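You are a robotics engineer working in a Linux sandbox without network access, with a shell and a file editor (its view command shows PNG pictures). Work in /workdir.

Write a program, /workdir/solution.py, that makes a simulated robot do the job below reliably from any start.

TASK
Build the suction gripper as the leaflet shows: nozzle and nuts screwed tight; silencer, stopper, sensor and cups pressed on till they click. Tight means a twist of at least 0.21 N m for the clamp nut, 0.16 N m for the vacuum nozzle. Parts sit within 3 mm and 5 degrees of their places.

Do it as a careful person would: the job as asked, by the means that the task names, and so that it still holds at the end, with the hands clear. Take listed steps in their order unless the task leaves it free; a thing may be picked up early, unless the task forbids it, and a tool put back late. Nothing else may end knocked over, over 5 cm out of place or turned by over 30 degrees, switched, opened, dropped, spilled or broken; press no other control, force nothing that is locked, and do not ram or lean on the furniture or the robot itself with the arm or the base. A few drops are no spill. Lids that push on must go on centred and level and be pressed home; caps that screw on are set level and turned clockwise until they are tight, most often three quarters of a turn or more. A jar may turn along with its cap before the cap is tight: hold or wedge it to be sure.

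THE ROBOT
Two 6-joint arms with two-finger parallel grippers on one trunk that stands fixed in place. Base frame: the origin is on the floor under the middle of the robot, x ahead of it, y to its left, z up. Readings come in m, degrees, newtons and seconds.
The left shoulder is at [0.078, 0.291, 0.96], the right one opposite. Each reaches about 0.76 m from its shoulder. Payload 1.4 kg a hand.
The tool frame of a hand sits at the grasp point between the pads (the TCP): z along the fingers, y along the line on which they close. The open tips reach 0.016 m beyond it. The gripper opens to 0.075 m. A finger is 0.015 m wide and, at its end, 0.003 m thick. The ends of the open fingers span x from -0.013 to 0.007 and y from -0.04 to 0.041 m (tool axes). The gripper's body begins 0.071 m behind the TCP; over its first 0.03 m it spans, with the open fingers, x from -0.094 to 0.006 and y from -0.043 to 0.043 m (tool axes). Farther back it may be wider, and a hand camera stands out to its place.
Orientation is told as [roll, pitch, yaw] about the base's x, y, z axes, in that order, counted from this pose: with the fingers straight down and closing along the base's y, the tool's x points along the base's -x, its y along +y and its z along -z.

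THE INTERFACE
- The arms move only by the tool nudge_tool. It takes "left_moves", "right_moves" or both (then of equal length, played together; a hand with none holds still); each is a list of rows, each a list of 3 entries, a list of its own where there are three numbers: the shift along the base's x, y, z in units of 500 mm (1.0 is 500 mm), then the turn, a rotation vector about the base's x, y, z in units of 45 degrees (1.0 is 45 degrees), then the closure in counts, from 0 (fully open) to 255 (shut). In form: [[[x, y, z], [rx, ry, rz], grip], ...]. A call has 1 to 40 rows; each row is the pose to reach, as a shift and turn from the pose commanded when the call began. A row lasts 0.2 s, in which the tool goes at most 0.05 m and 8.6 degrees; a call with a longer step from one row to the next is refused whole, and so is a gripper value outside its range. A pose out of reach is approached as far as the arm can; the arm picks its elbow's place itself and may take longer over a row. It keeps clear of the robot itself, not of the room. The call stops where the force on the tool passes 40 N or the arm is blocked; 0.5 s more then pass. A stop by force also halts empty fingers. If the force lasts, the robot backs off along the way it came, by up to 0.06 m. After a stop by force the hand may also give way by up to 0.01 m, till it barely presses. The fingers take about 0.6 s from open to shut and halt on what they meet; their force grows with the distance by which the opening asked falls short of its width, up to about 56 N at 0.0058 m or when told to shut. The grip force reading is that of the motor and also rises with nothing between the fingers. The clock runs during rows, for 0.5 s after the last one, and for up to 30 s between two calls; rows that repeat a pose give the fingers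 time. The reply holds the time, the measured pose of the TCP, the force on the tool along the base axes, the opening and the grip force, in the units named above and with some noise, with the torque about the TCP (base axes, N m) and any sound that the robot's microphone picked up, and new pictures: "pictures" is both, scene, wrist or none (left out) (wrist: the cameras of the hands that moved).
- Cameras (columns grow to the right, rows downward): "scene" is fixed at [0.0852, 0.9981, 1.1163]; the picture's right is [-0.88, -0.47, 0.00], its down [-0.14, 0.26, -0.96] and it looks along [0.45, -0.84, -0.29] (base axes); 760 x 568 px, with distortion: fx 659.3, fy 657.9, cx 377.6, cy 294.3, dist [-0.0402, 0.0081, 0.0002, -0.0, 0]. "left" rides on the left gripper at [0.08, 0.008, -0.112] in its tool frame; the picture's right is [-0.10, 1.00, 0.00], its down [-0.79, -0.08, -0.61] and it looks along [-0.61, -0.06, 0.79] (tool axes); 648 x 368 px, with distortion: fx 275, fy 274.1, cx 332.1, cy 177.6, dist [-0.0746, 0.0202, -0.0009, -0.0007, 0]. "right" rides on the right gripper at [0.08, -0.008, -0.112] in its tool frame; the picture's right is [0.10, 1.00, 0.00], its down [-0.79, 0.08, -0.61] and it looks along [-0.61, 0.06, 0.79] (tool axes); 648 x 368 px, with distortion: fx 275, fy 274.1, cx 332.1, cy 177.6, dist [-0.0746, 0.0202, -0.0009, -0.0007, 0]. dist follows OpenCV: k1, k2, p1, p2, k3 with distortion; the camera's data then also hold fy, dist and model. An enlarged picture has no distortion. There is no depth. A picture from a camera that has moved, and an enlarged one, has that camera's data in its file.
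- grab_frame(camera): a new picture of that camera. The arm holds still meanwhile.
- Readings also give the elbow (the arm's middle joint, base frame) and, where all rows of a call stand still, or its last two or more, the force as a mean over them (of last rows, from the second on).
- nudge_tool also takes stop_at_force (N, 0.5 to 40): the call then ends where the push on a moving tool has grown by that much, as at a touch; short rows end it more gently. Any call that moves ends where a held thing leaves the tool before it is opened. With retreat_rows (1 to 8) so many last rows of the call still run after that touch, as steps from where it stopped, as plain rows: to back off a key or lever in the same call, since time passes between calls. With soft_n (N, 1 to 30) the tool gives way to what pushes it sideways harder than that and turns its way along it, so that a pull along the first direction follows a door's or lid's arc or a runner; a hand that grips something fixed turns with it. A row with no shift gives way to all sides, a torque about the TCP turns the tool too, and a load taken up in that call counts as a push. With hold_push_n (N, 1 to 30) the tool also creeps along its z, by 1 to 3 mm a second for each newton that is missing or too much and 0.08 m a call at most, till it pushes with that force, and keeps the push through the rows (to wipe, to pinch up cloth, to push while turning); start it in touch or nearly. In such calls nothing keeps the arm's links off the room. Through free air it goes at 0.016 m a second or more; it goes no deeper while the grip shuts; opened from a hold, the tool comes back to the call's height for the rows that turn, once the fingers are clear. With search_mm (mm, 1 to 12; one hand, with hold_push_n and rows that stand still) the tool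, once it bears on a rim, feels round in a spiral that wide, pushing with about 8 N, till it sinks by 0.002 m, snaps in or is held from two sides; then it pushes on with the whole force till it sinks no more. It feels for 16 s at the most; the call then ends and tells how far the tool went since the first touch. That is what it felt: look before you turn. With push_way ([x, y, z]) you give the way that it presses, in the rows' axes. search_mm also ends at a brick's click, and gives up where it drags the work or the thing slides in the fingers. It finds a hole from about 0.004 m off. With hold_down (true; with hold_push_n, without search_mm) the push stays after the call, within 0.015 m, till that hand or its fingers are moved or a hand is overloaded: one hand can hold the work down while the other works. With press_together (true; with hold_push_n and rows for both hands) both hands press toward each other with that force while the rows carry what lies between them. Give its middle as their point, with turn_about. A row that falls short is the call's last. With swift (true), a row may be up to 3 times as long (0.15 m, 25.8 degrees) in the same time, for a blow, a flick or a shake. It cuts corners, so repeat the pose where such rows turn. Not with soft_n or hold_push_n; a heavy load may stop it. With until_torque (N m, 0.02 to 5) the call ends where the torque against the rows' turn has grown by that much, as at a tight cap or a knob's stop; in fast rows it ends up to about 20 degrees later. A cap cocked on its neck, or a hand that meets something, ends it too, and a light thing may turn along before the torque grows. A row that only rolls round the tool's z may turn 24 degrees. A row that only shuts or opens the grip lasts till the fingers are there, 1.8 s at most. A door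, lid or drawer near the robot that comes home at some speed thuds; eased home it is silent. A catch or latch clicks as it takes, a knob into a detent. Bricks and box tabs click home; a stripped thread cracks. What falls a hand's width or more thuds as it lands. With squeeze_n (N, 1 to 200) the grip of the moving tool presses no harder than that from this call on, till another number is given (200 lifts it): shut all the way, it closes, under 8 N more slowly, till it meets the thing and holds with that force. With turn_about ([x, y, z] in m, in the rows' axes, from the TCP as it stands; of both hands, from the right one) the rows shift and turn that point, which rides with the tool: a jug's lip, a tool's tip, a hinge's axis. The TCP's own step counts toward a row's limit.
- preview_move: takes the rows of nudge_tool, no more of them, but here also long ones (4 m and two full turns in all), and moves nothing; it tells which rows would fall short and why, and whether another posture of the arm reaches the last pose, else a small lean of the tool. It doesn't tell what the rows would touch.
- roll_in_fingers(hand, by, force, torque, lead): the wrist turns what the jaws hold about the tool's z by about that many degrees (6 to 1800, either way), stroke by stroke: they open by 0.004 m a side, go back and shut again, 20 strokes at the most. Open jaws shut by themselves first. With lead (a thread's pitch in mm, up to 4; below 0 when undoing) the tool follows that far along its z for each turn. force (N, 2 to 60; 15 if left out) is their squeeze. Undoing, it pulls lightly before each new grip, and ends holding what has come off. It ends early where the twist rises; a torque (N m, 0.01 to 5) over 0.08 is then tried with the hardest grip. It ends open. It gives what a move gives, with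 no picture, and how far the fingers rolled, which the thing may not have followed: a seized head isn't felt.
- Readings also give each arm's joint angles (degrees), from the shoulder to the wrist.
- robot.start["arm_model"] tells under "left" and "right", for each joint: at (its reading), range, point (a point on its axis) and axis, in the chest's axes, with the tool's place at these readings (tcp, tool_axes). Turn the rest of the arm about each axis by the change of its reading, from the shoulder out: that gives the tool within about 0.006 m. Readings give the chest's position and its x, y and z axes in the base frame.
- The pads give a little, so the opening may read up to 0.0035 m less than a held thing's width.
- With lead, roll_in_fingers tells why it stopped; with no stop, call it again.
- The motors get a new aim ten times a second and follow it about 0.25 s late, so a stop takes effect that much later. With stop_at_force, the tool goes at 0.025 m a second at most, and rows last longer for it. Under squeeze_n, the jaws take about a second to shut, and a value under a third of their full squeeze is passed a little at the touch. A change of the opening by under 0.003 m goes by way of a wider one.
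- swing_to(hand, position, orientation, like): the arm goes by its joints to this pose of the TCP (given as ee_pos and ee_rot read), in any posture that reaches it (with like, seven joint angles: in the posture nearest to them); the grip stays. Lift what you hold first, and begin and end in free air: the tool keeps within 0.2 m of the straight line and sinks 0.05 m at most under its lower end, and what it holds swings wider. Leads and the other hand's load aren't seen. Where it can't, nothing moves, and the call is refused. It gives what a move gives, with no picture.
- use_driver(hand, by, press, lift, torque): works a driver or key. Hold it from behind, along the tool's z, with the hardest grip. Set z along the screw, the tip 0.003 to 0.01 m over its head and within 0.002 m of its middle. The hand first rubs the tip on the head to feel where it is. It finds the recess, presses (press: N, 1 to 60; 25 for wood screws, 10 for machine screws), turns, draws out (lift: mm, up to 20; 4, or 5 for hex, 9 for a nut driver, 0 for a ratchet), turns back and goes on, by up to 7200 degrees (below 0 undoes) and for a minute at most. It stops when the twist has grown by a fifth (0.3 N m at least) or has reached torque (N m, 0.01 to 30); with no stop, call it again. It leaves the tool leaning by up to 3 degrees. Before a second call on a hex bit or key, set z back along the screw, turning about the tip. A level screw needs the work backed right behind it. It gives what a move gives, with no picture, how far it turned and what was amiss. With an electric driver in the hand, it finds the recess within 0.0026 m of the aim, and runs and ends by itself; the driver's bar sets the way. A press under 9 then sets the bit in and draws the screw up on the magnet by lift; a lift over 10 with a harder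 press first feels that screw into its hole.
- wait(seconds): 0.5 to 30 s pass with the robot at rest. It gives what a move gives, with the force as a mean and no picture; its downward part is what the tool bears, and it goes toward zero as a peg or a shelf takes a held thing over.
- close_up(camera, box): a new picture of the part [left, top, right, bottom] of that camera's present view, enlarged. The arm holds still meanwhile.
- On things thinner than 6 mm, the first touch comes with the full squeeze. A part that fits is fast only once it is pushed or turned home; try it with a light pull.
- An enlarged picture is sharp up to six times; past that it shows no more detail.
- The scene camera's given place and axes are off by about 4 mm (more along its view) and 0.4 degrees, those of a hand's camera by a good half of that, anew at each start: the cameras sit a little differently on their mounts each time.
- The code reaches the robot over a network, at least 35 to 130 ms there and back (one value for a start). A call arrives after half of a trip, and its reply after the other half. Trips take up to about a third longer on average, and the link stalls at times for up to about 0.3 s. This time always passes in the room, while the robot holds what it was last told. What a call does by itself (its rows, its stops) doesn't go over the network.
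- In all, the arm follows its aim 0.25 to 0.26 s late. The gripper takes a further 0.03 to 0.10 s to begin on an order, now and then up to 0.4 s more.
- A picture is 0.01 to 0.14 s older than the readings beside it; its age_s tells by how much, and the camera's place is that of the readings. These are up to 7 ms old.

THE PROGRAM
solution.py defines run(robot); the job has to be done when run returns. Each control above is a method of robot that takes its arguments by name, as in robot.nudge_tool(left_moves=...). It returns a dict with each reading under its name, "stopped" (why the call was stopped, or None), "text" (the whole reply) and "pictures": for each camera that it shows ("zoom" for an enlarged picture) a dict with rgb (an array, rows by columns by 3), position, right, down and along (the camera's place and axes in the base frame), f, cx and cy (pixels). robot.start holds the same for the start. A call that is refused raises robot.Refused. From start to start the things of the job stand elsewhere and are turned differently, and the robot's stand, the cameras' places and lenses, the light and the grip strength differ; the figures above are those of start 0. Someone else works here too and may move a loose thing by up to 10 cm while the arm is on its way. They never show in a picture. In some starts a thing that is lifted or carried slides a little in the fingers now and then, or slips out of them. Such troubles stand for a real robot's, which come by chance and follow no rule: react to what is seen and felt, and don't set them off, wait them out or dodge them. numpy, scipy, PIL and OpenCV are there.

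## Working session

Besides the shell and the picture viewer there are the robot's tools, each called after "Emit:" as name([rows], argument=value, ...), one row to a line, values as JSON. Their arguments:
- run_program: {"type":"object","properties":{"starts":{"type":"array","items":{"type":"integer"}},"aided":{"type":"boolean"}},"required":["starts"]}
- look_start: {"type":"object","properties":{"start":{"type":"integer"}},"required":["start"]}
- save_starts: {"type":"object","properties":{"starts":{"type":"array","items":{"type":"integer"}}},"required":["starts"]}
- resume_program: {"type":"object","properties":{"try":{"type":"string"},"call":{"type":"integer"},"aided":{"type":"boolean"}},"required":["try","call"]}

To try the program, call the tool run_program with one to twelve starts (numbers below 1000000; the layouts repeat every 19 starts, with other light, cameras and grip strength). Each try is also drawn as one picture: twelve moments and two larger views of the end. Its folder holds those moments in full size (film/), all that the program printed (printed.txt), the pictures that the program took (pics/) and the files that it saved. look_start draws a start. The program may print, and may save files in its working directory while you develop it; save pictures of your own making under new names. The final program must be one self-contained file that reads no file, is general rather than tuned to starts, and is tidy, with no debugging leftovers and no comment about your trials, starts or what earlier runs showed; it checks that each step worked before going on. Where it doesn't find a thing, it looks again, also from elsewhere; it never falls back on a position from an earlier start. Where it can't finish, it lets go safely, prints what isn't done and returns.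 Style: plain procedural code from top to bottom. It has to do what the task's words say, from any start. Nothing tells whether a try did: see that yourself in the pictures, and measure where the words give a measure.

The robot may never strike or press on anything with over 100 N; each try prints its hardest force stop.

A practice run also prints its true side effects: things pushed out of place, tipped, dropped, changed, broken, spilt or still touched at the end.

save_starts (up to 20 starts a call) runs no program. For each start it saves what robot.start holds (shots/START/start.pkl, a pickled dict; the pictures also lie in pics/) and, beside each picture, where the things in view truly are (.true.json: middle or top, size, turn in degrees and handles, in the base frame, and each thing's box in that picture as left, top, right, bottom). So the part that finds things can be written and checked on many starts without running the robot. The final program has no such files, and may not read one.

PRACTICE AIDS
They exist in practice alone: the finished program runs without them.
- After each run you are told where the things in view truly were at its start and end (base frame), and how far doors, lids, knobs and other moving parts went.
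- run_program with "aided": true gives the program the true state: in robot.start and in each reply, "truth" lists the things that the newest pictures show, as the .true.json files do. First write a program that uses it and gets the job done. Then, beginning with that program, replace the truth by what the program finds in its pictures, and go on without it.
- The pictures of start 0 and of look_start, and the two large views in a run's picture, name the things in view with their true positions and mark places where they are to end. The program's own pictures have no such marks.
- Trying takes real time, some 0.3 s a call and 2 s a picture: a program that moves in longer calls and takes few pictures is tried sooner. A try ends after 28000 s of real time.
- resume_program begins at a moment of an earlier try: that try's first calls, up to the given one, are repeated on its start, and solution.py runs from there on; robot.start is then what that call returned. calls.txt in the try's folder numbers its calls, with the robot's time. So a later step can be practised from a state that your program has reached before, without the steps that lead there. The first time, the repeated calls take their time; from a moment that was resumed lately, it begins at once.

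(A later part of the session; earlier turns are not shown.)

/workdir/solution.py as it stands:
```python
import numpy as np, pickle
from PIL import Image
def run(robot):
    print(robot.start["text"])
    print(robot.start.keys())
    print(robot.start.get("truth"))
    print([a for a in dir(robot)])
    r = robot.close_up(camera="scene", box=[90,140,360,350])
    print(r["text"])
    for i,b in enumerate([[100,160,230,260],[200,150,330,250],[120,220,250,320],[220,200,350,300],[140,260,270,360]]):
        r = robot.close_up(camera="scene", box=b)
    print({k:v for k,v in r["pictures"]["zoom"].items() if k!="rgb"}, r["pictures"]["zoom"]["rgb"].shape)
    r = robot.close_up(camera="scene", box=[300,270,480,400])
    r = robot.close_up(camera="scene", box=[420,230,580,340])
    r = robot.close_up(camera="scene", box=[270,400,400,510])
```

View /tmp/m.png

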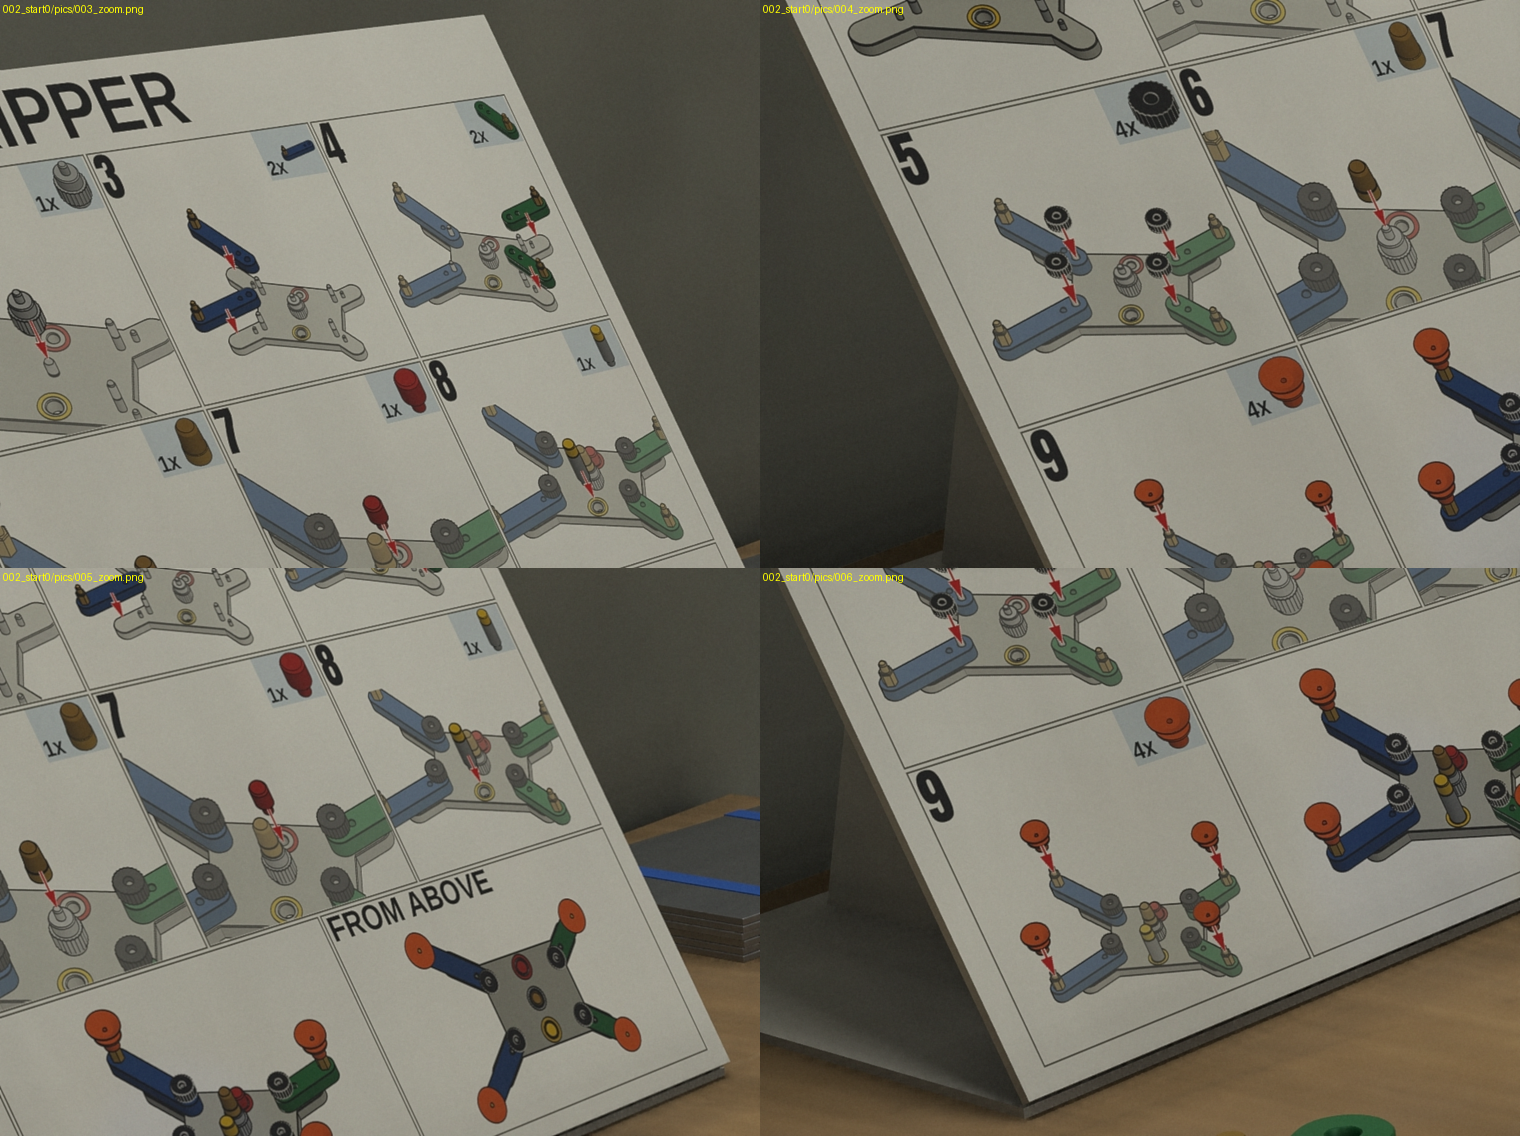

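View /tmp/m2.png

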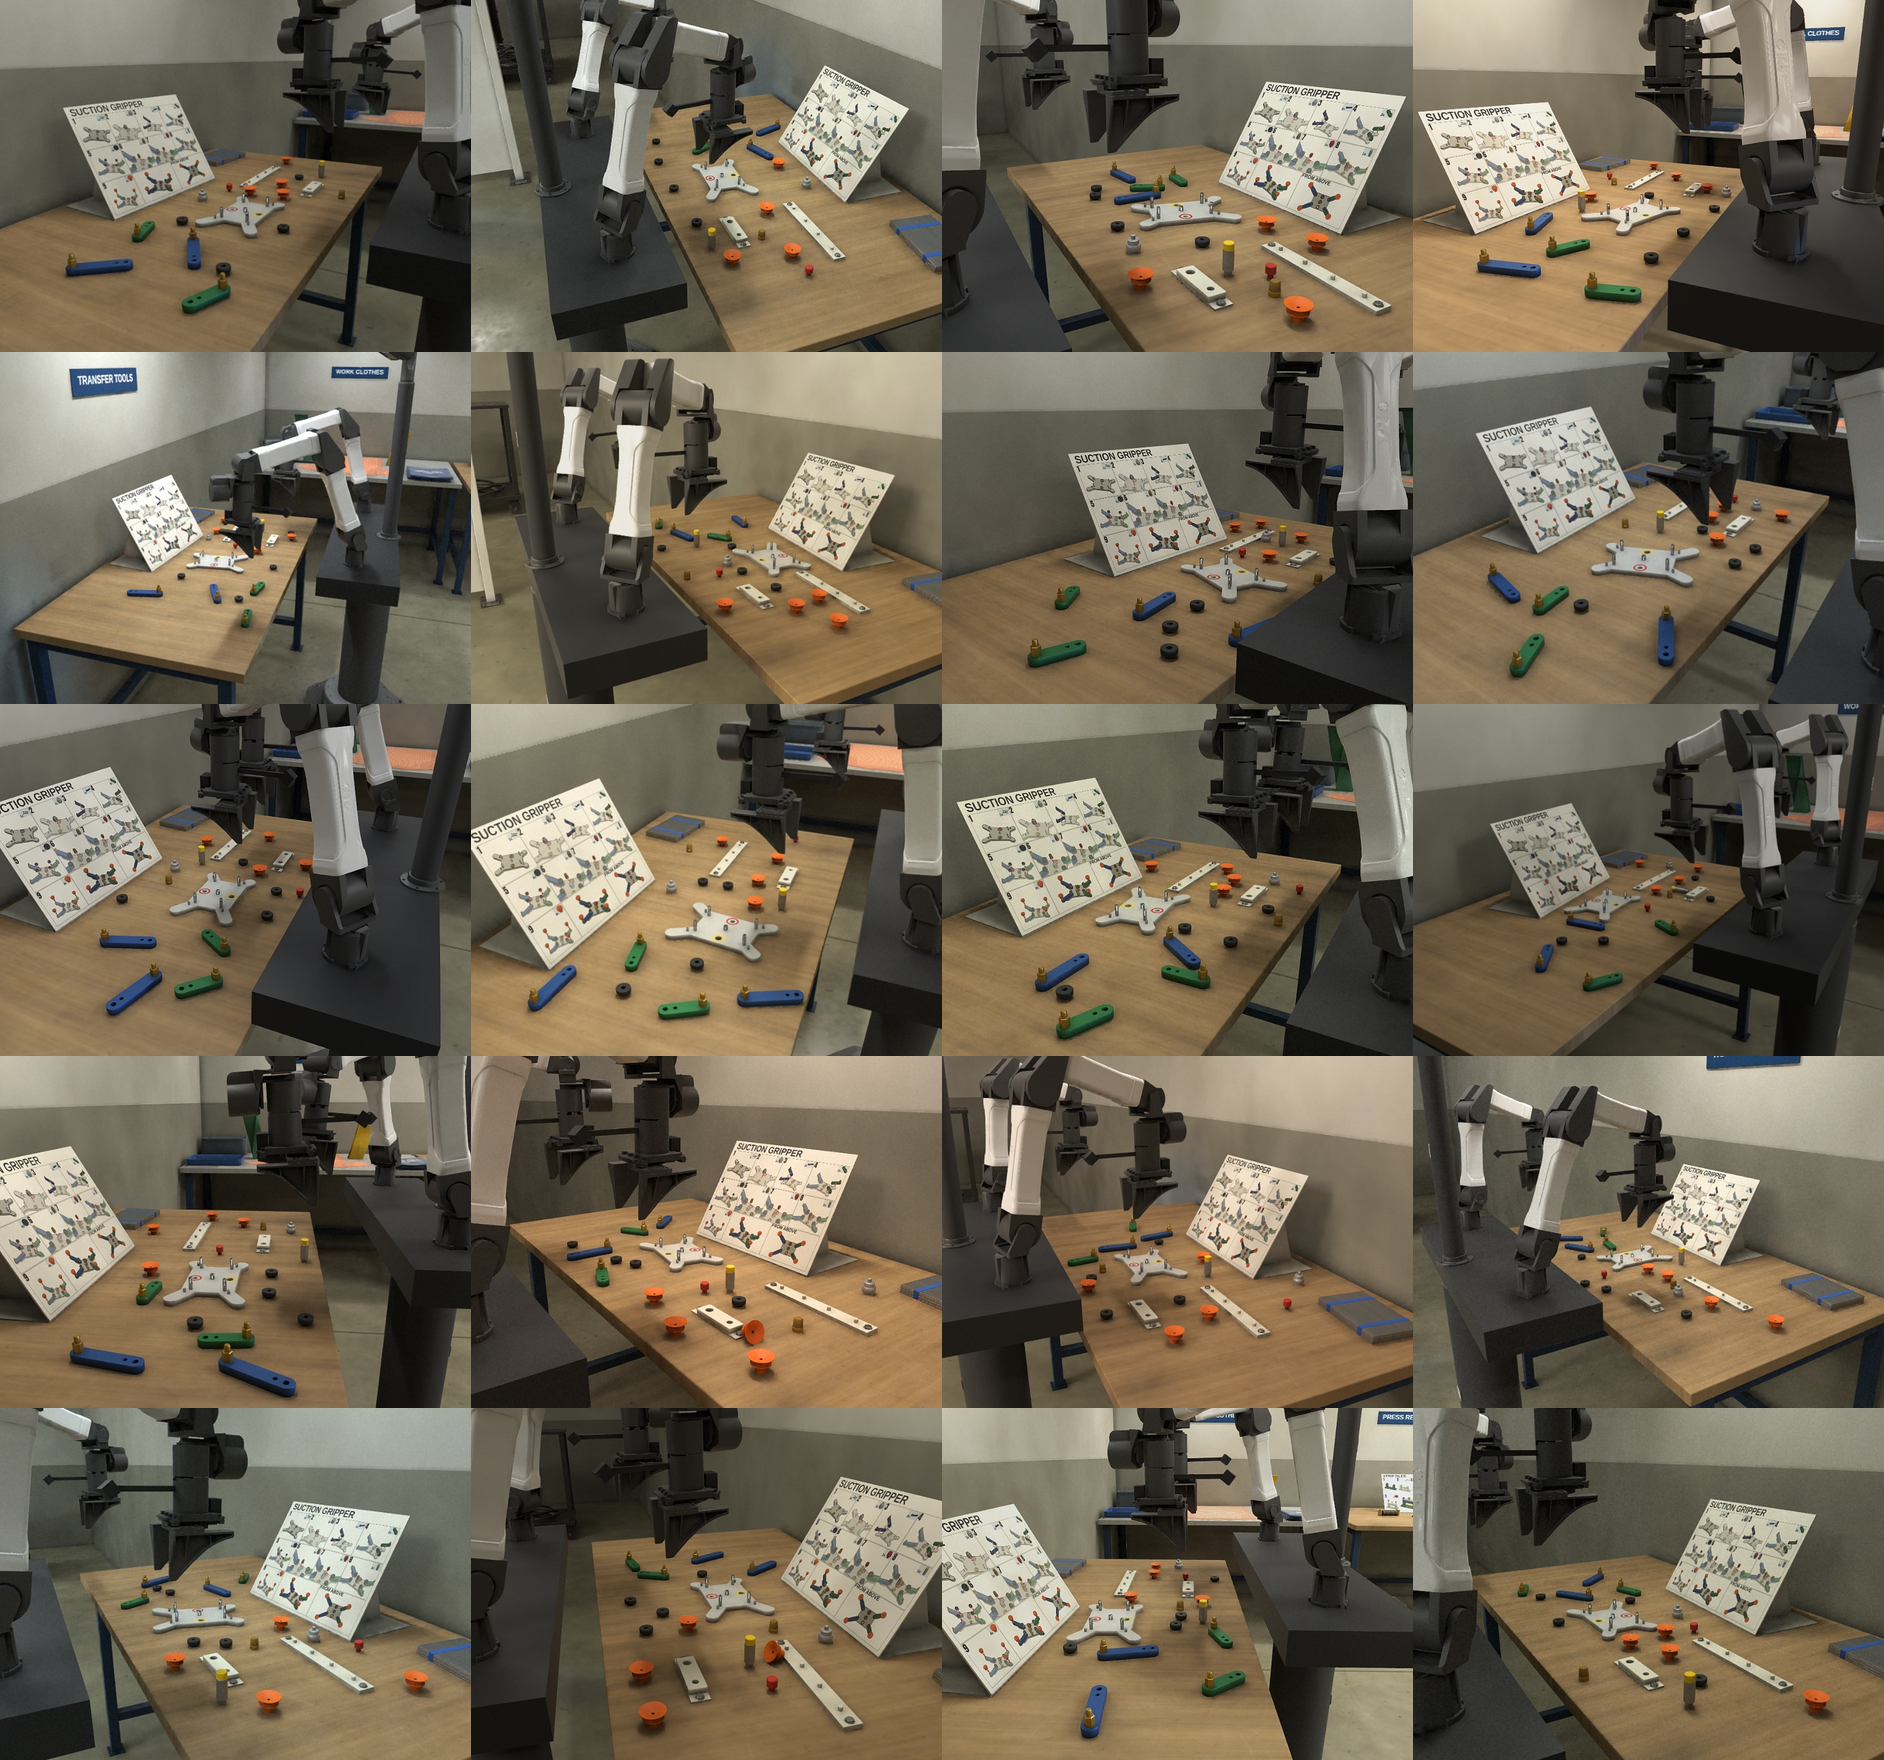

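```bash
cd /workdir && cat > tools/truth.py <<'EOF'
import json
def truth(s):
    out=[]
    for c in ('scene','left','right'):
        for t in json.load(open(f'/workdir/shots/{s}/pics/000_{c}.true.json'))['things']:
            if not any(o['name']==t['name'] and o.get('centre')==t.get('centre') for o in out): out.append(t)
    return out
EOF
python3 - <<'EOF'
import sys; sys.path.insert(0,'tools')
from truth import truth
import numpy as np, collections
A=collections.defaultdict(list)
for s in range(20):
    T=truth(s)
    h=[t for t in T if t['name']=='hub plate'][0]
    print(s,len(T),h['centre'],h['yaw'],h['size'],[(t['name'],t['tilt'],t['centre'],t['foot_top_z']) for t in T if t.get('tilt',0)>0 or t['foot_top_z'][0]!=0.74])
    for t in T: A[t['name']].append(t['centre']+t['size'])
for k,v in A.items():
    v=np.array(v); print(k,len(v),v.min(0),v.max(0))
print([(t['name'],t['centre'],t['yaw']) for t in truth(19)])
EOF
```

```text
0 16 [0.505, 0.158, 0.759] -90.0 [0.218, 0.157, 0.038] []
1 16 [0.437, 0.085, 0.759] 87.0 [0.218, 0.157, 0.038] []
2 16 [0.555, 0.071, 0.759] 166.0 [0.218, 0.157, 0.038] []
3 16 [0.437, -0.034, 0.759] -110.0 [0.218, 0.157, 0.038] []
4 16 [0.567, 0.177, 0.759] 8.0 [0.218, 0.157, 0.038] []
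5 16 [0.594, 0.015, 0.759] -90.0 [0.218, 0.157, 0.038] []
6 16 [0.439, 0.013, 0.759] -23.0 [0.218, 0.157, 0.038] []
7 16 [0.557, 0.081, 0.759] 22.0 [0.218, 0.157, 0.038] []
8 16 [0.407, 0.048, 0.759] -88.0 [0.218, 0.157, 0.038] []
9 16 [0.445, 0.245, 0.759] 175.0 [0.218, 0.157, 0.038] []
10 16 [0.609, 0.037, 0.759] 98.0 [0.218, 0.157, 0.038] []
11 16 [0.612, 0.125, 0.759] -88.0 [0.218, 0.157, 0.038] [('sheet sensor', 90, [0.478, -0.113, 0.749], [0.738, 0.76])]
12 16 [0.515, 0.256, 0.759] -90.0 [0.218, 0.157, 0.038] []
13 16 [0.615, 0.083, 0.759] -99.0 [0.218, 0.157, 0.038] [('suction cup', 69, [0.476, -0.347, 0.755], [0.728, 0.781])]
14 16 [0.428, -0.058, 0.759] 89.0 [0.218, 0.157, 0.038] []
15 16 [0.513, 0.035, 0.759] 180.0 [0.218, 0.157, 0.038] []
16 16 [0.482, 0.06, 0.759] -15.0 [0.218, 0.157, 0.038] []
17 16 [0.531, 0.03, 0.759] 90.0 [0.218, 0.157, 0.038] [('suction cup', 63, [0.531, -0.251, 0.754], [0.727, 0.781])]
18 16 [0.499, 0.146, 0.759] -88.0 [0.218, 0.157, 0.038] []
19 16 [0.505, 0.158, 0.759] -90.0 [0.218, 0.157, 0.038] []
hub plate 20 [ 0.407 -0.058  0.759  0.218  0.157  0.038] [0.615 0.256 0.759 0.218 0.157 0.038]
long arm 40 [0.263 0.114 0.76  0.12  0.026 0.04 ] [0.737 0.574 0.76  0.12  0.026 0.04 ]
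short arm 40 [0.251 0.044 0.76  0.09  0.026 0.04 ] [0.757 0.547 0.76  0.09  0.026 0.04 ]
clamp nut 80 [ 0.237 -0.397  0.747  0.028  0.028  0.015] [0.649 0.5   0.747 0.028 0.028 0.015]
suction cup 80 [ 0.239 -0.555  0.753  0.04   0.04   0.026] [0.751 0.217 0.755 0.04  0.04  0.026]
vacuum nozzle 20 [ 0.268 -0.366  0.757  0.028  0.028  0.034] [0.803 0.119 0.757 0.028 0.028 0.034]
silencer 20 [ 0.275 -0.372  0.752  0.019  0.019  0.025] [0.717 0.042 0.752 0.019 0.019 0.025]
sheet sensor 20 [ 0.285 -0.326  0.749  0.019  0.019  0.058] [0.623 0.219 0.769 0.019 0.019 0.058]
[('hub plate', [0.505, 0.158, 0.759], -90.0), ('long arm', [0.502, 0.387, 0.76], -55.0), ('long arm', [0.622, 0.521, 0.76], 39.0), ('short arm', [0.658, 0.353, 0.76], 107.0), ('short arm', [0.393, 0.513, 0.76], -112.0), ('clamp nut', [0.615, 0.265, 0.747], -91.0), ('suction cup', [0.467, -0.007, 0.753], 65.0), ('clamp nut', [0.415, 0.421, 0.747], 28.0), ('suction cup', [0.507, -0.095, 0.753], 131.0), ('clamp nut', [0.386, 0.199, 0.747], -148.0), ('suction cup', [0.6, -0.375, 0.753], 167.0), ('clamp nut', [0.493, -0.211, 0.747], -66.0), ('suction cup', [0.562, 0.006, 0.753], 153.0), ('vacuum nozzle', [0.661, 0.103, 0.757], -27.0), ('silencer', [0.326, -0.089, 0.752], -123.0), ('sheet sensor', [0.436, -0.26, 0.769], -118.0)]
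```

```bash
cd /workdir && mkdir -p dev && cat > dev/rec.py <<'EOF'
import pickle, time
class Rec:
    """development recorder: logs every call and its reply (without pixels)"""
    def __init__(s, robot):
        s._r = robot; s.start = robot.start; s.Refused = robot.Refused; s.log = []; s.npic = 0
        s._add('start', {}, robot.start, 0)
    def _add(s, name, kw, r, dt):
        d = {k: v for k, v in r.items() if k != 'pictures'}
        d['pictures'] = {c: {k: v for k, v in p.items() if k != 'rgb'} for c, p in (r.get('pictures') or {}).items()}
        s.log.append((name, kw, d, dt))
    def note(s, **kw):
        s.log[-1][2].setdefault('notes', []).append(kw)
    def save(s):
        pickle.dump(s.log, open('log.pkl', 'wb'))
    def __getattr__(s, name):
        f = getattr(s._r, name)
        def g(**kw):
            t = time.time(); r = f(**kw); s._add(name, kw, r, time.time() - t); return r
        return g
EOF
cat > dev/base0.py <<'EOF'
import numpy as np
from scipy.spatial.transform import Rotation as Rot
DOWN = np.diag([-1., 1., -1.])
def rpy(a): return Rot.from_euler('xyz', a, degrees=True).as_matrix() @ DOWN
S = {}
def pose(h): return np.array(S['r'][h+'_ee_pos']), rpy(S['r'][h+'_ee_rot'])
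def nudge(h, d, w=(0,0,0), grip=None, n=None, hold=0, **kw):
    d = np.array(d, float); w = np.array(w, float)
    if grip is not None: S[h] = grip
    n = n or max(1, int(np.ceil(max(np.linalg.norm(d)/0.04, np.linalg.norm(w)/8))))
    rows = [[(d*min(1,(i+1)/n)/0.5).tolist(), (w*min(1,(i+1)/n)/45).tolist(), int(S.get(h,0))] for i in range(n+hold)]
    S['r'] = S['robot'].nudge_tool(**{h+'_moves': rows}, **kw)
    if S['r']['stopped']: print('STOPPED', S['r']['stopped'])
    return S['r']
def goto(h, p, a, **kw):
    p0, R0 = pose(h)
    return nudge(h, np.array(p)-p0, Rot.from_matrix(rpy(a)@R0.T).as_rotvec(degrees=True), **kw)
EOF
cat dev/rec.py dev/base0.py > solution.py; cat >> solution.py <<'EOF'
def run(robot):
    robot = Rec(robot); S['robot']=robot; S['r']=robot.start
    try:
        r=goto('left',[0.5,0.16,0.86],[0,0,0]); print(r['text'])
        print(robot.preview_move(left_moves=[[[0.01,0,0],[0,0,0],0]])['text'])
        print(robot.preview_move(left_moves=[[[1.0,0,0],[0,0,0],0]]))
        for ax in range(3):
            for sg,k in ((1,12),(-1,20),(1,20),(-1,12)):
                for i in range(k):
                    d=np.zeros(3); d[ax]=sg*0.001
                    nudge('left',d)
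        for ax in range(3):
            for sg,k in ((1,8),(-1,16),(1,8)):
                for i in range(k):
                    d=np.zeros(3); d[ax]=sg*0.5
                    nudge('left',[0,0,0],d)
        for i in range(4):
            r=robot.wait(seconds=2)
        print(r['text'])
    finally:
        robot.save()
EOF
```

```text
(no output)
```

Emit:
run_program(starts=[0])

```text
start 0: the program ran to its end; ended at 236 s after 295 calls; force stops 0; side effects: none; picture: runs/003_start0/film.png
truly, at the start (base frame, m): hub plate middle [0.505, 0.158, 0.759], turned -90.0 degrees; long arm middle [0.502, 0.387, 0.76], turned -55.0 degrees; long arm middle [0.622, 0.521, 0.76], turned 39.0 degrees; short arm middle [0.658, 0.353, 0.76], turned 107.0 degrees; short arm middle [0.393, 0.513, 0.76], turned -112.0 degrees; clamp nut middle [0.615, 0.265, 0.747], turned -91.0 degrees; suction cup middle [0.467, -0.007, 0.753], turned 65.0 degrees; clamp nut middle [0.415, 0.421, 0.747], turned 28.0 degrees; suction cup middle [0.507, -0.095, 0.753], turned 131.0 degrees; clamp nut middle [0.386, 0.199, 0.747], turned -148.0 degrees; suction cup middle [0.6, -0.375, 0.753], turned 167.0 degrees; clamp nut middle [0.493, -0.211, 0.747], turned -66.0 degrees; suction cup middle [0.562, 0.006, 0.753], turned 153.0 degrees; vacuum nozzle middle [0.661, 0.103, 0.757], turned -27.0 degrees; silencer middle [0.326, -0.089, 0.752], turned -123.0 degrees; sheet sensor middle [0.436, -0.26, 0.769], turned -118.0 degrees
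truly, at the end (base frame, m): hub plate middle [0.505, 0.158, 0.759], turned -90.0 degrees; long arm middle [0.502, 0.387, 0.76], turned -55.0 degrees; long arm middle [0.622, 0.521, 0.76], turned 39.0 degrees; short arm middle [0.658, 0.353, 0.76], turned 107.0 degrees; short arm middle [0.393, 0.513, 0.76], turned -112.0 degrees; clamp nut middle [0.615, 0.265, 0.747], turned -91.0 degrees; suction cup middle [0.467, -0.007, 0.753], turned 65.0 degrees; clamp nut middle [0.415, 0.421, 0.747], turned 28.0 degrees; suction cup middle [0.507, -0.095, 0.753], turned 131.0 degrees; clamp nut middle [0.386, 0.199, 0.747], turned -148.0 degrees; suction cup middle [0.6, -0.375, 0.753], turned 167.0 degrees; clamp nut middle [0.493, -0.211, 0.747], turned -66.0 degrees; suction cup middle [0.562, 0.006, 0.753], turned 153.0 degrees; vacuum nozzle middle [0.661, 0.103, 0.757], turned -27.0 degrees; silencer middle [0.326, -0.089, 0.752], turned -123.0 degrees; sheet sensor middle [0.436, -0.26, 0.769], turned -118.0 degrees
t: 2.1
left_ee_pos: [0.5017, 0.1571, 0.8604]
left_ee_rot: [-0.4, -1.1, 0.3]
left_ft_force: [-11.8, 2.8, -1.2]
left_ft_torque: [-0.02, -0.05, 0.02]
left_grip_width: 0.0749
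left_gripper_force: 0.1
left_joint angles: [16.4, 60.3, 0.0, 41.1, 77.4, 90.0, 16.6]
left_elbow: [0.2987, 0.23, 1.091]
right_ee_pos: [0.2871, -0.4252, 0.9529]
right_ee_rot: [-0.2, 0.4, -0.6]
right_ft_force: [0.6, 0.1, -0.2]
right_ft_torque: [-0.03, 0.02, -0.03]
right_grip_width: 0.0749
right_gripper_force: 0.1
right_joint angles: [-24.7, 6.4, 0.0, 104.0, 69.8, 90.4, -24.1]
right_elbow: [0.1049, -0.321, 1.2221]
left joints allow a turn about the tool's z of: [140.0, -100.0]
chest position: [-0.0, -0.0, 0.96]
chest axes: [[1.0, 0.0, 0.0], [0.0, 1.0, 0.0], [0.0, 0.0, 1.0]]
every row is in reach
{'stopped': None, 'text': 'left hand would fall short: row 1 (row 1: joint 4 at its end (1 is at the shoulder); short by 0.487 m and 0.0 degrees; no clear posture reaches the last pose from here)', 'left hand would fall short': 'row 1 (row 1: joint 4 at its end (1 is at the shoulder); short by 0.487 m and 0.0 degrees; no clear posture reaches the last pose from here)', 'pictures': {}}
t: 235.5
left_ee_pos: [0.4977, 0.1617, 0.8593]
left_ee_rot: [0.2, -1.0, -0.5]
left_ft_force: [2.3, -0.2, 0.4]
left_mean force: [2.82, -0.63, 0.73]
left_ft_torque: [0.02, 0.04, -0.06]
left_grip_width: 0.0749
left_gripper_force: 0.0
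left_joint angles: [16.2, 58.6, 0.0, 44.5, 76.0, 90.5, 15.7]
left_elbow: [0.2959, 0.231, 1.0969]
right_ee_pos: [0.287, -0.4252, 0.9529]
right_ee_rot: [-0.2, 0.4, -0.6]
right_ft_force: [0.7, 0.0, 0.7]
right_mean force: [-0.06, -0.05, 0.0]
right_ft_torque: [0.02, 0.02, -0.01]
right_grip_width: 0.0749
right_gripper_force: 0.0
right_joint angles: [-24.7, 6.4, 0.0, 104.1, 69.8, 90.4, -24.1]
right_elbow: [0.1049, -0.321, 1.2221]
chest position: [-0.0, -0.0, 0.96]
chest axes: [[1.0, 0.0, 0.0], [0.0, 1.0, 0.0], [0.0, 0.0, 1.0]]
```

```bash
cd /workdir; ls runs runs/003*; cat runs/003*/printed.txt | head -80
```

```text
runs:
002_start0
003_start0

runs/003_start0:
calls.txt
film
film.png
log.pkl
pics
printed.txt
solution.py
t: 2.1
left_ee_pos: [0.5017, 0.1571, 0.8604]
left_ee_rot: [-0.4, -1.1, 0.3]
left_ft_force: [-11.8, 2.8, -1.2]
left_ft_torque: [-0.02, -0.05, 0.02]
left_grip_width: 0.0749
left_gripper_force: 0.1
left_joint angles: [16.4, 60.3, 0.0, 41.1, 77.4, 90.0, 16.6]
left_elbow: [0.2987, 0.23, 1.091]
right_ee_pos: [0.2871, -0.4252, 0.9529]
right_ee_rot: [-0.2, 0.4, -0.6]
right_ft_force: [0.6, 0.1, -0.2]
right_ft_torque: [-0.03, 0.02, -0.03]
right_grip_width: 0.0749
right_gripper_force: 0.1
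right_joint angles: [-24.7, 6.4, 0.0, 104.0, 69.8, 90.4, -24.1]
right_elbow: [0.1049, -0.321, 1.2221]
left joints allow a turn about the tool's z of: [140.0, -100.0]
chest position: [-0.0, -0.0, 0.96]
chest axes: [[1.0, 0.0, 0.0], [0.0, 1.0, 0.0], [0.0, 0.0, 1.0]]
every row is in reach
{'stopped': None, 'text': 'left hand would fall short: row 1 (row 1: joint 4 at its end (1 is at the shoulder); short by 0.487 m and 0.0 degrees; no clear posture reaches the last pose from here)', 'left hand would fall short': 'row 1 (row 1: joint 4 at its end (1 is at the shoulder); short by 0.487 m and 0.0 degrees; no clear posture reaches the last pose from here)', 'pictures': {}}
t: 235.5
left_ee_pos: [0.4977, 0.1617, 0.8593]
left_ee_rot: [0.2, -1.0, -0.5]
left_ft_force: [2.3, -0.2, 0.4]
left_mean force: [2.82, -0.63, 0.73]
left_ft_torque: [0.02, 0.04, -0.06]
left_grip_width: 0.0749
left_gripper_force: 0.0
left_joint angles: [16.2, 58.6, 0.0, 44.5, 76.0, 90.5, 15.7]
left_elbow: [0.2959, 0.231, 1.0969]
right_ee_pos: [0.287, -0.4252, 0.9529]
right_ee_rot: [-0.2, 0.4, -0.6]
right_ft_force: [0.7, 0.0, 0.7]
right_mean force: [-0.06, -0.05, 0.0]
right_ft_torque: [0.02, 0.02, -0.01]
right_grip_width: 0.0749
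right_gripper_force: 0.0
right_joint angles: [-24.7, 6.4, 0.0, 104.1, 69.8, 90.4, -24.1]
right_elbow: [0.1049, -0.321, 1.2221]
chest position: [-0.0, -0.0, 0.96]
chest axes: [[1.0, 0.0, 0.0], [0.0, 1.0, 0.0], [0.0, 0.0, 1.0]]
```

```bash
cd /workdir && python3 -c "import matplotlib" ; which gcc g++ cc; cat > tools/plot.py <<'EOF'
import numpy as np, cv2
COL=[(220,0,0),(0,150,0),(0,0,230),(200,120,0),(160,0,160),(0,160,160),(90,90,90)]
def panel(series,title='',w=520,h=260,dots=False):
    im=np.full((h,w,3),255,np.uint8)
    series=[(np.arange(len(s)),np.array(s,float)) if not isinstance(s,tuple) else (np.array(s[0],float),np.array(s[1],float)) for s in series]
    X=np.concatenate([s[0] for s in series]);Y=np.concatenate([s[1] for s in series])
    x0,x1,y0,y1=np.nanmin(X),np.nanmax(X)+1e-9,np.nanmin(Y),np.nanmax(Y)+1e-9
    f=lambda x,y:np.c_[50+(x-x0)/(x1-x0)*(w-60),h-20-(y-y0)/(y1-y0)*(h-40)].astype(np.int32)
    for y in np.linspace(y0,y1,5):
        p=f(np.array([x0,x1]),np.array([y,y]));cv2.line(im,tuple(p[0]),tuple(p[1]),(225,225,225));cv2.putText(im,'%.4g'%y,(0,p[0][1]+4),0,0.38,(0,0,0))
    for x in np.linspace(x0,x1,5):
        p=f(np.array([x]),np.array([y0]));cv2.putText(im,'%.4g'%x,(p[0][0]-20,h-4),0,0.38,(0,0,0))
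    for k,(x,y) in enumerate(series):
        p=f(x,y)
        if not dots: cv2.polylines(im,[p],False,COL[k%7],1,cv2.LINE_AA)
        for q in p: cv2.circle(im,tuple(q),2 if dots else 1,COL[k%7],-1)
    cv2.putText(im,title,(55,12),0,0.45,(0,0,0))
    return im
def grid(ps,out,cols=3):
    ps=list(ps)
    while len(ps)%cols: ps.append(np.full_like(ps[0],255))
    cv2.imwrite(out,np.vstack([np.hstack(ps[i:i+cols]) for i in range(0,len(ps),cols)])[:,:,::-1])
EOF
python3 - <<'EOF'
import sys; sys.path.insert(0,'tools')
from plot import *
import pickle
L=pickle.load(open('runs/003_start0/log.pkl','rb'))
L=[l for l in L if l[0]=='nudge_tool']
print(np.mean([l[3] for l in L]))
c=np.cumsum([np.array(l[1]['left_moves'][-1][0])*500 for l in L[1:]],0)
w=np.cumsum([np.array(l[1]['left_moves'][-1][1])*45 for l in L[1:]],0)
p=np.array([l[2]['left_ee_pos'] for l in L[1:]])*1000-[500,160,860]
a=np.array([l[2]['left_ee_rot'] for l in L[1:]])
q=np.array([l[2]['left_joint angles'] for l in L[1:]]); q-=q[0]
F=np.array([l[2]['left_ft_force'] for l in L[1:]])
grid([panel([c[:,i],p[:,i]],'xyz'[i]) for i in range(3)]+[panel([w[:,i],a[:,i]],'r'+'xyz'[i]) for i in range(3)]+[panel(list(q.T[[0,1,3]]),'q'),panel(list(q.T[4:]),'q'),panel(list(F.T),'F')],'/tmp/m.png')
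EOF
```

```text
0.3070477597853717Traceback (most recent call last):
  File "<string>", line 1, in <module>
    import matplotlib
ModuleNotFoundError: No module named 'matplotlib'
which: no gcc in (/usr/local/sbin:/usr/local/bin:/usr/sbin:/usr/bin:/sbin:/bin)
which: no g++ in (/usr/local/sbin:/usr/local/bin:/usr/sbin:/usr/bin:/sbin:/bin)
which: no cc in (/usr/local/sbin:/usr/local/bin:/usr/sbin:/usr/bin:/sbin:/bin)
```

View /tmp/m.png

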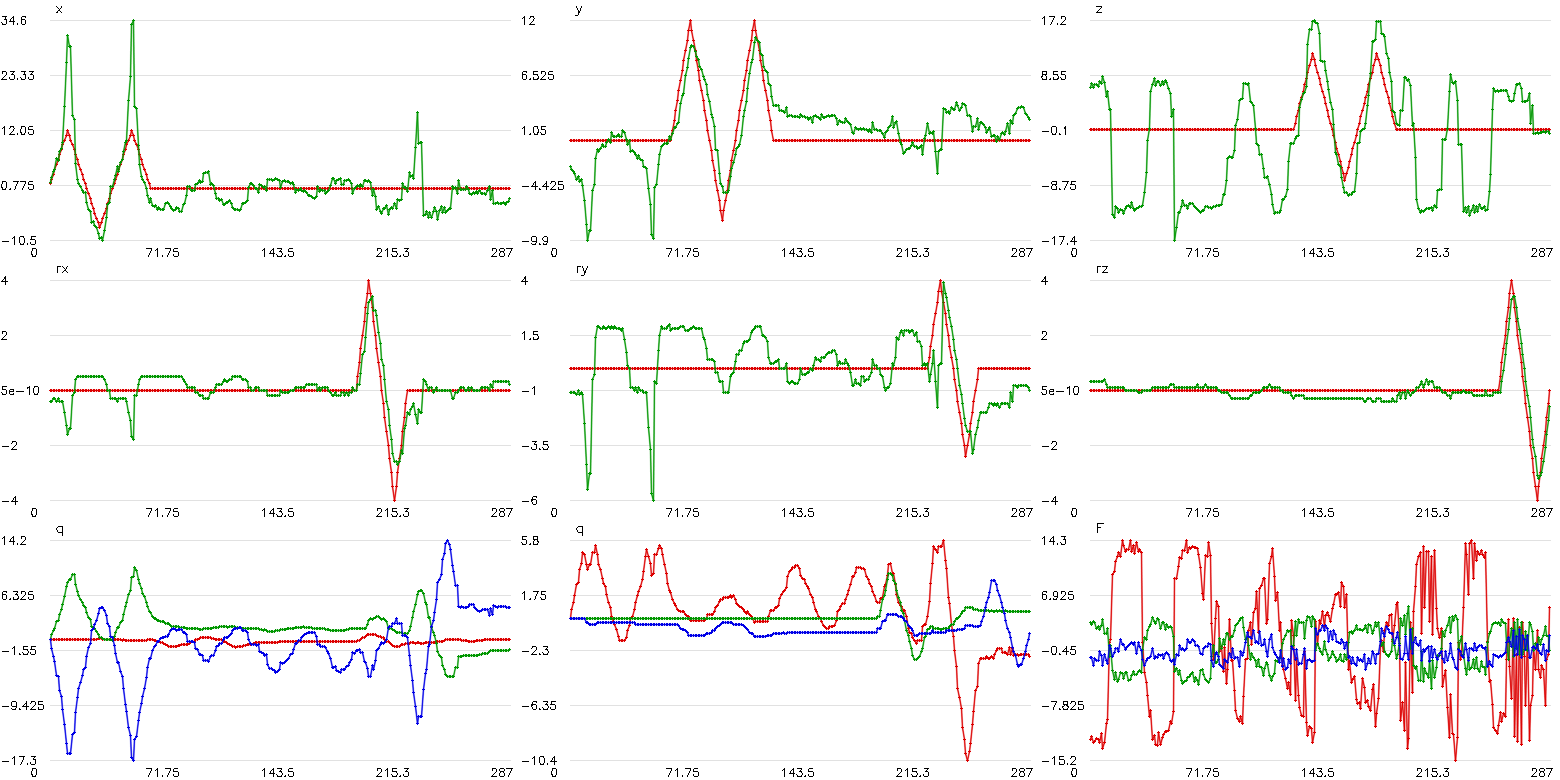

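```bash
cd /workdir && cat > tools/kin0.py <<'EOF'
import numpy as np
from scipy.spatial.transform import Rotation as Rot
DOWN = np.diag([-1., 1., -1.])
def rpy(a): return Rot.from_euler('xyz', a, degrees=True).as_matrix() @ DOWN
J=[0,1,3,4,5,6]
class Arm:
    def __init__(s,start,h):
        m=start['arm_model'][h]; c=np.array([0,0,0.96])
        s.at=np.array(m['at'])[J]; s.pt=np.array(m['point'])[J]+c; s.ax=np.array(m['axis'])[J]; s.ax/=np.linalg.norm(s.ax,axis=1)[:,None]
        s.tcp=np.array(m['tcp'])+c; s.R=Rot.from_matrix(np.array(m['tool_axes']).T).as_matrix()
    def fk(s,q,full=False):
        R=np.eye(3);t=np.zeros(3);P=[];A=[]
        for i in range(6):
            P.append(R@s.pt[i]+t);A.append(R@s.ax[i])
            Q=Rot.from_rotvec(s.ax[i]*np.radians(q[i]-s.at[i])).as_matrix()
            t=t+R@(s.pt[i]-Q@s.pt[i]);R=R@Q
        p=R@s.tcp+t
        if full: return p,R@s.R,np.array(P),np.array(A)
        return p,R@s.R
    def ik(s,p,R,q):
        q=np.array(q,float)
        for it in range(50):
            p0,R0,P,A=s.fk(q,True)
            e=np.r_[p-p0,Rot.from_matrix(R@R0.T).as_rotvec()*0.2]
            if np.abs(e).max()<1e-7:break
            Jm=np.r_[np.cross(A,p0-P).T,A.T*0.2]
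            q+=np.degrees(np.clip(np.linalg.solve(Jm.T@Jm+1e-7*np.eye(6),Jm.T@e),-.2,.2))
        return q
EOF
python3 - <<'EOF'
import sys; sys.path.insert(0,'tools')
from plot import *; from kin0 import *; from truth import truth
import pickle
np.set_printoptions(precision=4,suppress=True,linewidth=150)
L=pickle.load(open('runs/003_start0/log.pkl','rb'))
st=L[0][2]; arm=Arm(st,'left')
for h in ('left','right'):
    a=Arm(st,h); print(a.fk([0,0,90,90,90,0],True))
s5=pickle.load(open('shots/5/start.pkl','rb')); print(Arm(s5,'left').fk([0,0,90,90,90,0],True)[2])
L=[l for l in L if l[0]=='nudge_tool']
p=np.array([0.5,0.16,0.86]);R=rpy([0,0,0]);QC=[];Q=[]
for l in L[1:]:
    m=l[1]['left_moves'][-1]; p=p+np.array(m[0])*.5; R=Rot.from_rotvec(np.array(m[1])*45,degrees=True).as_matrix()@R
    q=np.array(l[2]['left_joint angles'])[J]; Q.append(q); QC.append(arm.ik(p,R,q))
Q=np.array(Q);QC=np.array(QC)
grid([panel([QC[:,i],Q[:,i]],'q%d'%i,h=200) for i in range(6)]+[panel([QC[:,i]-Q[:,i]],'err q%d'%i,h=200) for i in range(6)],'/tmp/m.png')
for s in range(19):
    T=truth(s)
    d=lambda t:min(np.hypot(t['centre'][0]-.06,t['centre'][1]-y) for y in(.3,-.3))
    print(s,' '.join('%s:%.2f'%(t['name'].split()[-1][:4],d(t)) for t in T if d(t)>0.48 or d(t)<0.22 or t['name']=='hub plate'))
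EOF
```

```text
(array([0.281 , 0.3   , 1.0437]), array([[-1., -0.,  0.],
       [-0.,  1.,  0.],
       [-0.,  0., -1.]]), array([[0.06  , 0.3   , 0.9191],
       [0.0799, 0.3   , 0.96  ],
       [0.0801, 0.3   , 1.224 ],
       [0.325 , 0.3   , 1.284 ],
       [0.3645, 0.2999, 1.21  ],
       [0.325 , 0.3   , 1.1747]]), array([[ 0.    ,  0.    , -1.    ],
       [ 0.0001,  1.    ,  0.    ],
       [ 0.0001,  1.    ,  0.    ],
       [ 0.0001,  1.    ,  0.    ],
       [ 1.    , -0.0001,  0.    ],
       [-0.    , -0.    ,  1.    ]]))
(array([ 0.281 , -0.3   ,  1.0437]), array([[-1.,  0., -0.],
       [ 0.,  1.,  0.],
       [ 0.,  0., -1.]]), array([[ 0.06  , -0.3   ,  0.9191],
       [ 0.08  , -0.3   ,  0.96  ],
       [ 0.0801, -0.3   ,  1.224 ],
       [ 0.325 , -0.2999,  1.284 ],
       [ 0.3645, -0.3   ,  1.21  ],
       [ 0.3249, -0.3   ,  1.1747]]), array([[ 0.    ,  0.    ,  1.    ],
       [ 0.    ,  1.    ,  0.    ],
       [ 0.    ,  1.    ,  0.    ],
       [ 0.    ,  1.    , -0.    ],
       [-1.    ,  0.    ,  0.    ],
       [-0.0001,  0.    , -1.    ]]))
[[0.06   0.3    0.9191]
 [0.08   0.2999 0.96  ]
 [0.08   0.3    1.224 ]
 [0.325  0.2999 1.284 ]
 [0.3645 0.3    1.21  ]
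 [0.325  0.2999 1.1748]]
0 plat:0.47 arm:0.60 arm:0.60 nut:0.56 cup:0.50 cup:0.49 cup:0.55 cup:0.58 nozz:0.63
1 plat:0.43 arm:0.68 arm:0.57 cup:0.61 nozz:0.66
2 plat:0.55 arm:0.50 arm:0.60 arm:0.50 cup:0.63 cup:0.63 nut:0.49
3 plat:0.46 arm:0.58 cup:0.60 cup:0.58 nozz:0.21 sile:0.57 sens:0.59
4 plat:0.52 arm:0.68 cup:0.64 nut:0.59 cup:0.64 nozz:0.68 sile:0.48
5 plat:0.61 arm:0.64 arm:0.49 nut:0.50 cup:0.49 nut:0.49
6 plat:0.48 arm:0.57 cup:0.59 cup:0.57
7 plat:0.54 arm:0.68 arm:0.56 arm:0.50 nut:0.50 nut:0.50 cup:0.49 cup:0.49 sile:0.70 sens:0.61
8 plat:0.43 nut:0.58 cup:0.53 cup:0.21 nozz:0.58 sile:0.57 sens:0.51
9 plat:0.39 arm:0.66 arm:0.53 nut:0.53 cup:0.56 cup:0.48 nut:0.57 nut:0.51 nozz:0.60 sile:0.66
10 plat:0.61 arm:0.52 cup:0.69 cup:0.49 sens:0.48
11 plat:0.58 arm:0.51 arm:0.50 nut:0.50 cup:0.54 cup:0.69 nozz:0.59 sile:0.49
12 plat:0.46 arm:0.62 arm:0.57 cup:0.60 cup:0.71 cup:0.54
13 plat:0.60 arm:0.68 arm:0.55 nut:0.49 nozz:0.74 sile:0.51 sens:0.53
14 plat:0.44 arm:0.50 nut:0.51 cup:0.57 nut:0.18 nozz:0.68 sens:0.51
15 plat:0.52 arm:0.51 cup:0.55 sens:0.60
16 plat:0.49 arm:0.56 arm:0.70 cup:0.65 cup:0.61 nozz:0.61 sile:0.49
17 plat:0.54 arm:0.64 arm:0.51 nozz:0.60 sile:0.53
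18 plat:0.47 arm:0.21 nut:0.49 cup:0.50 nut:0.20
```

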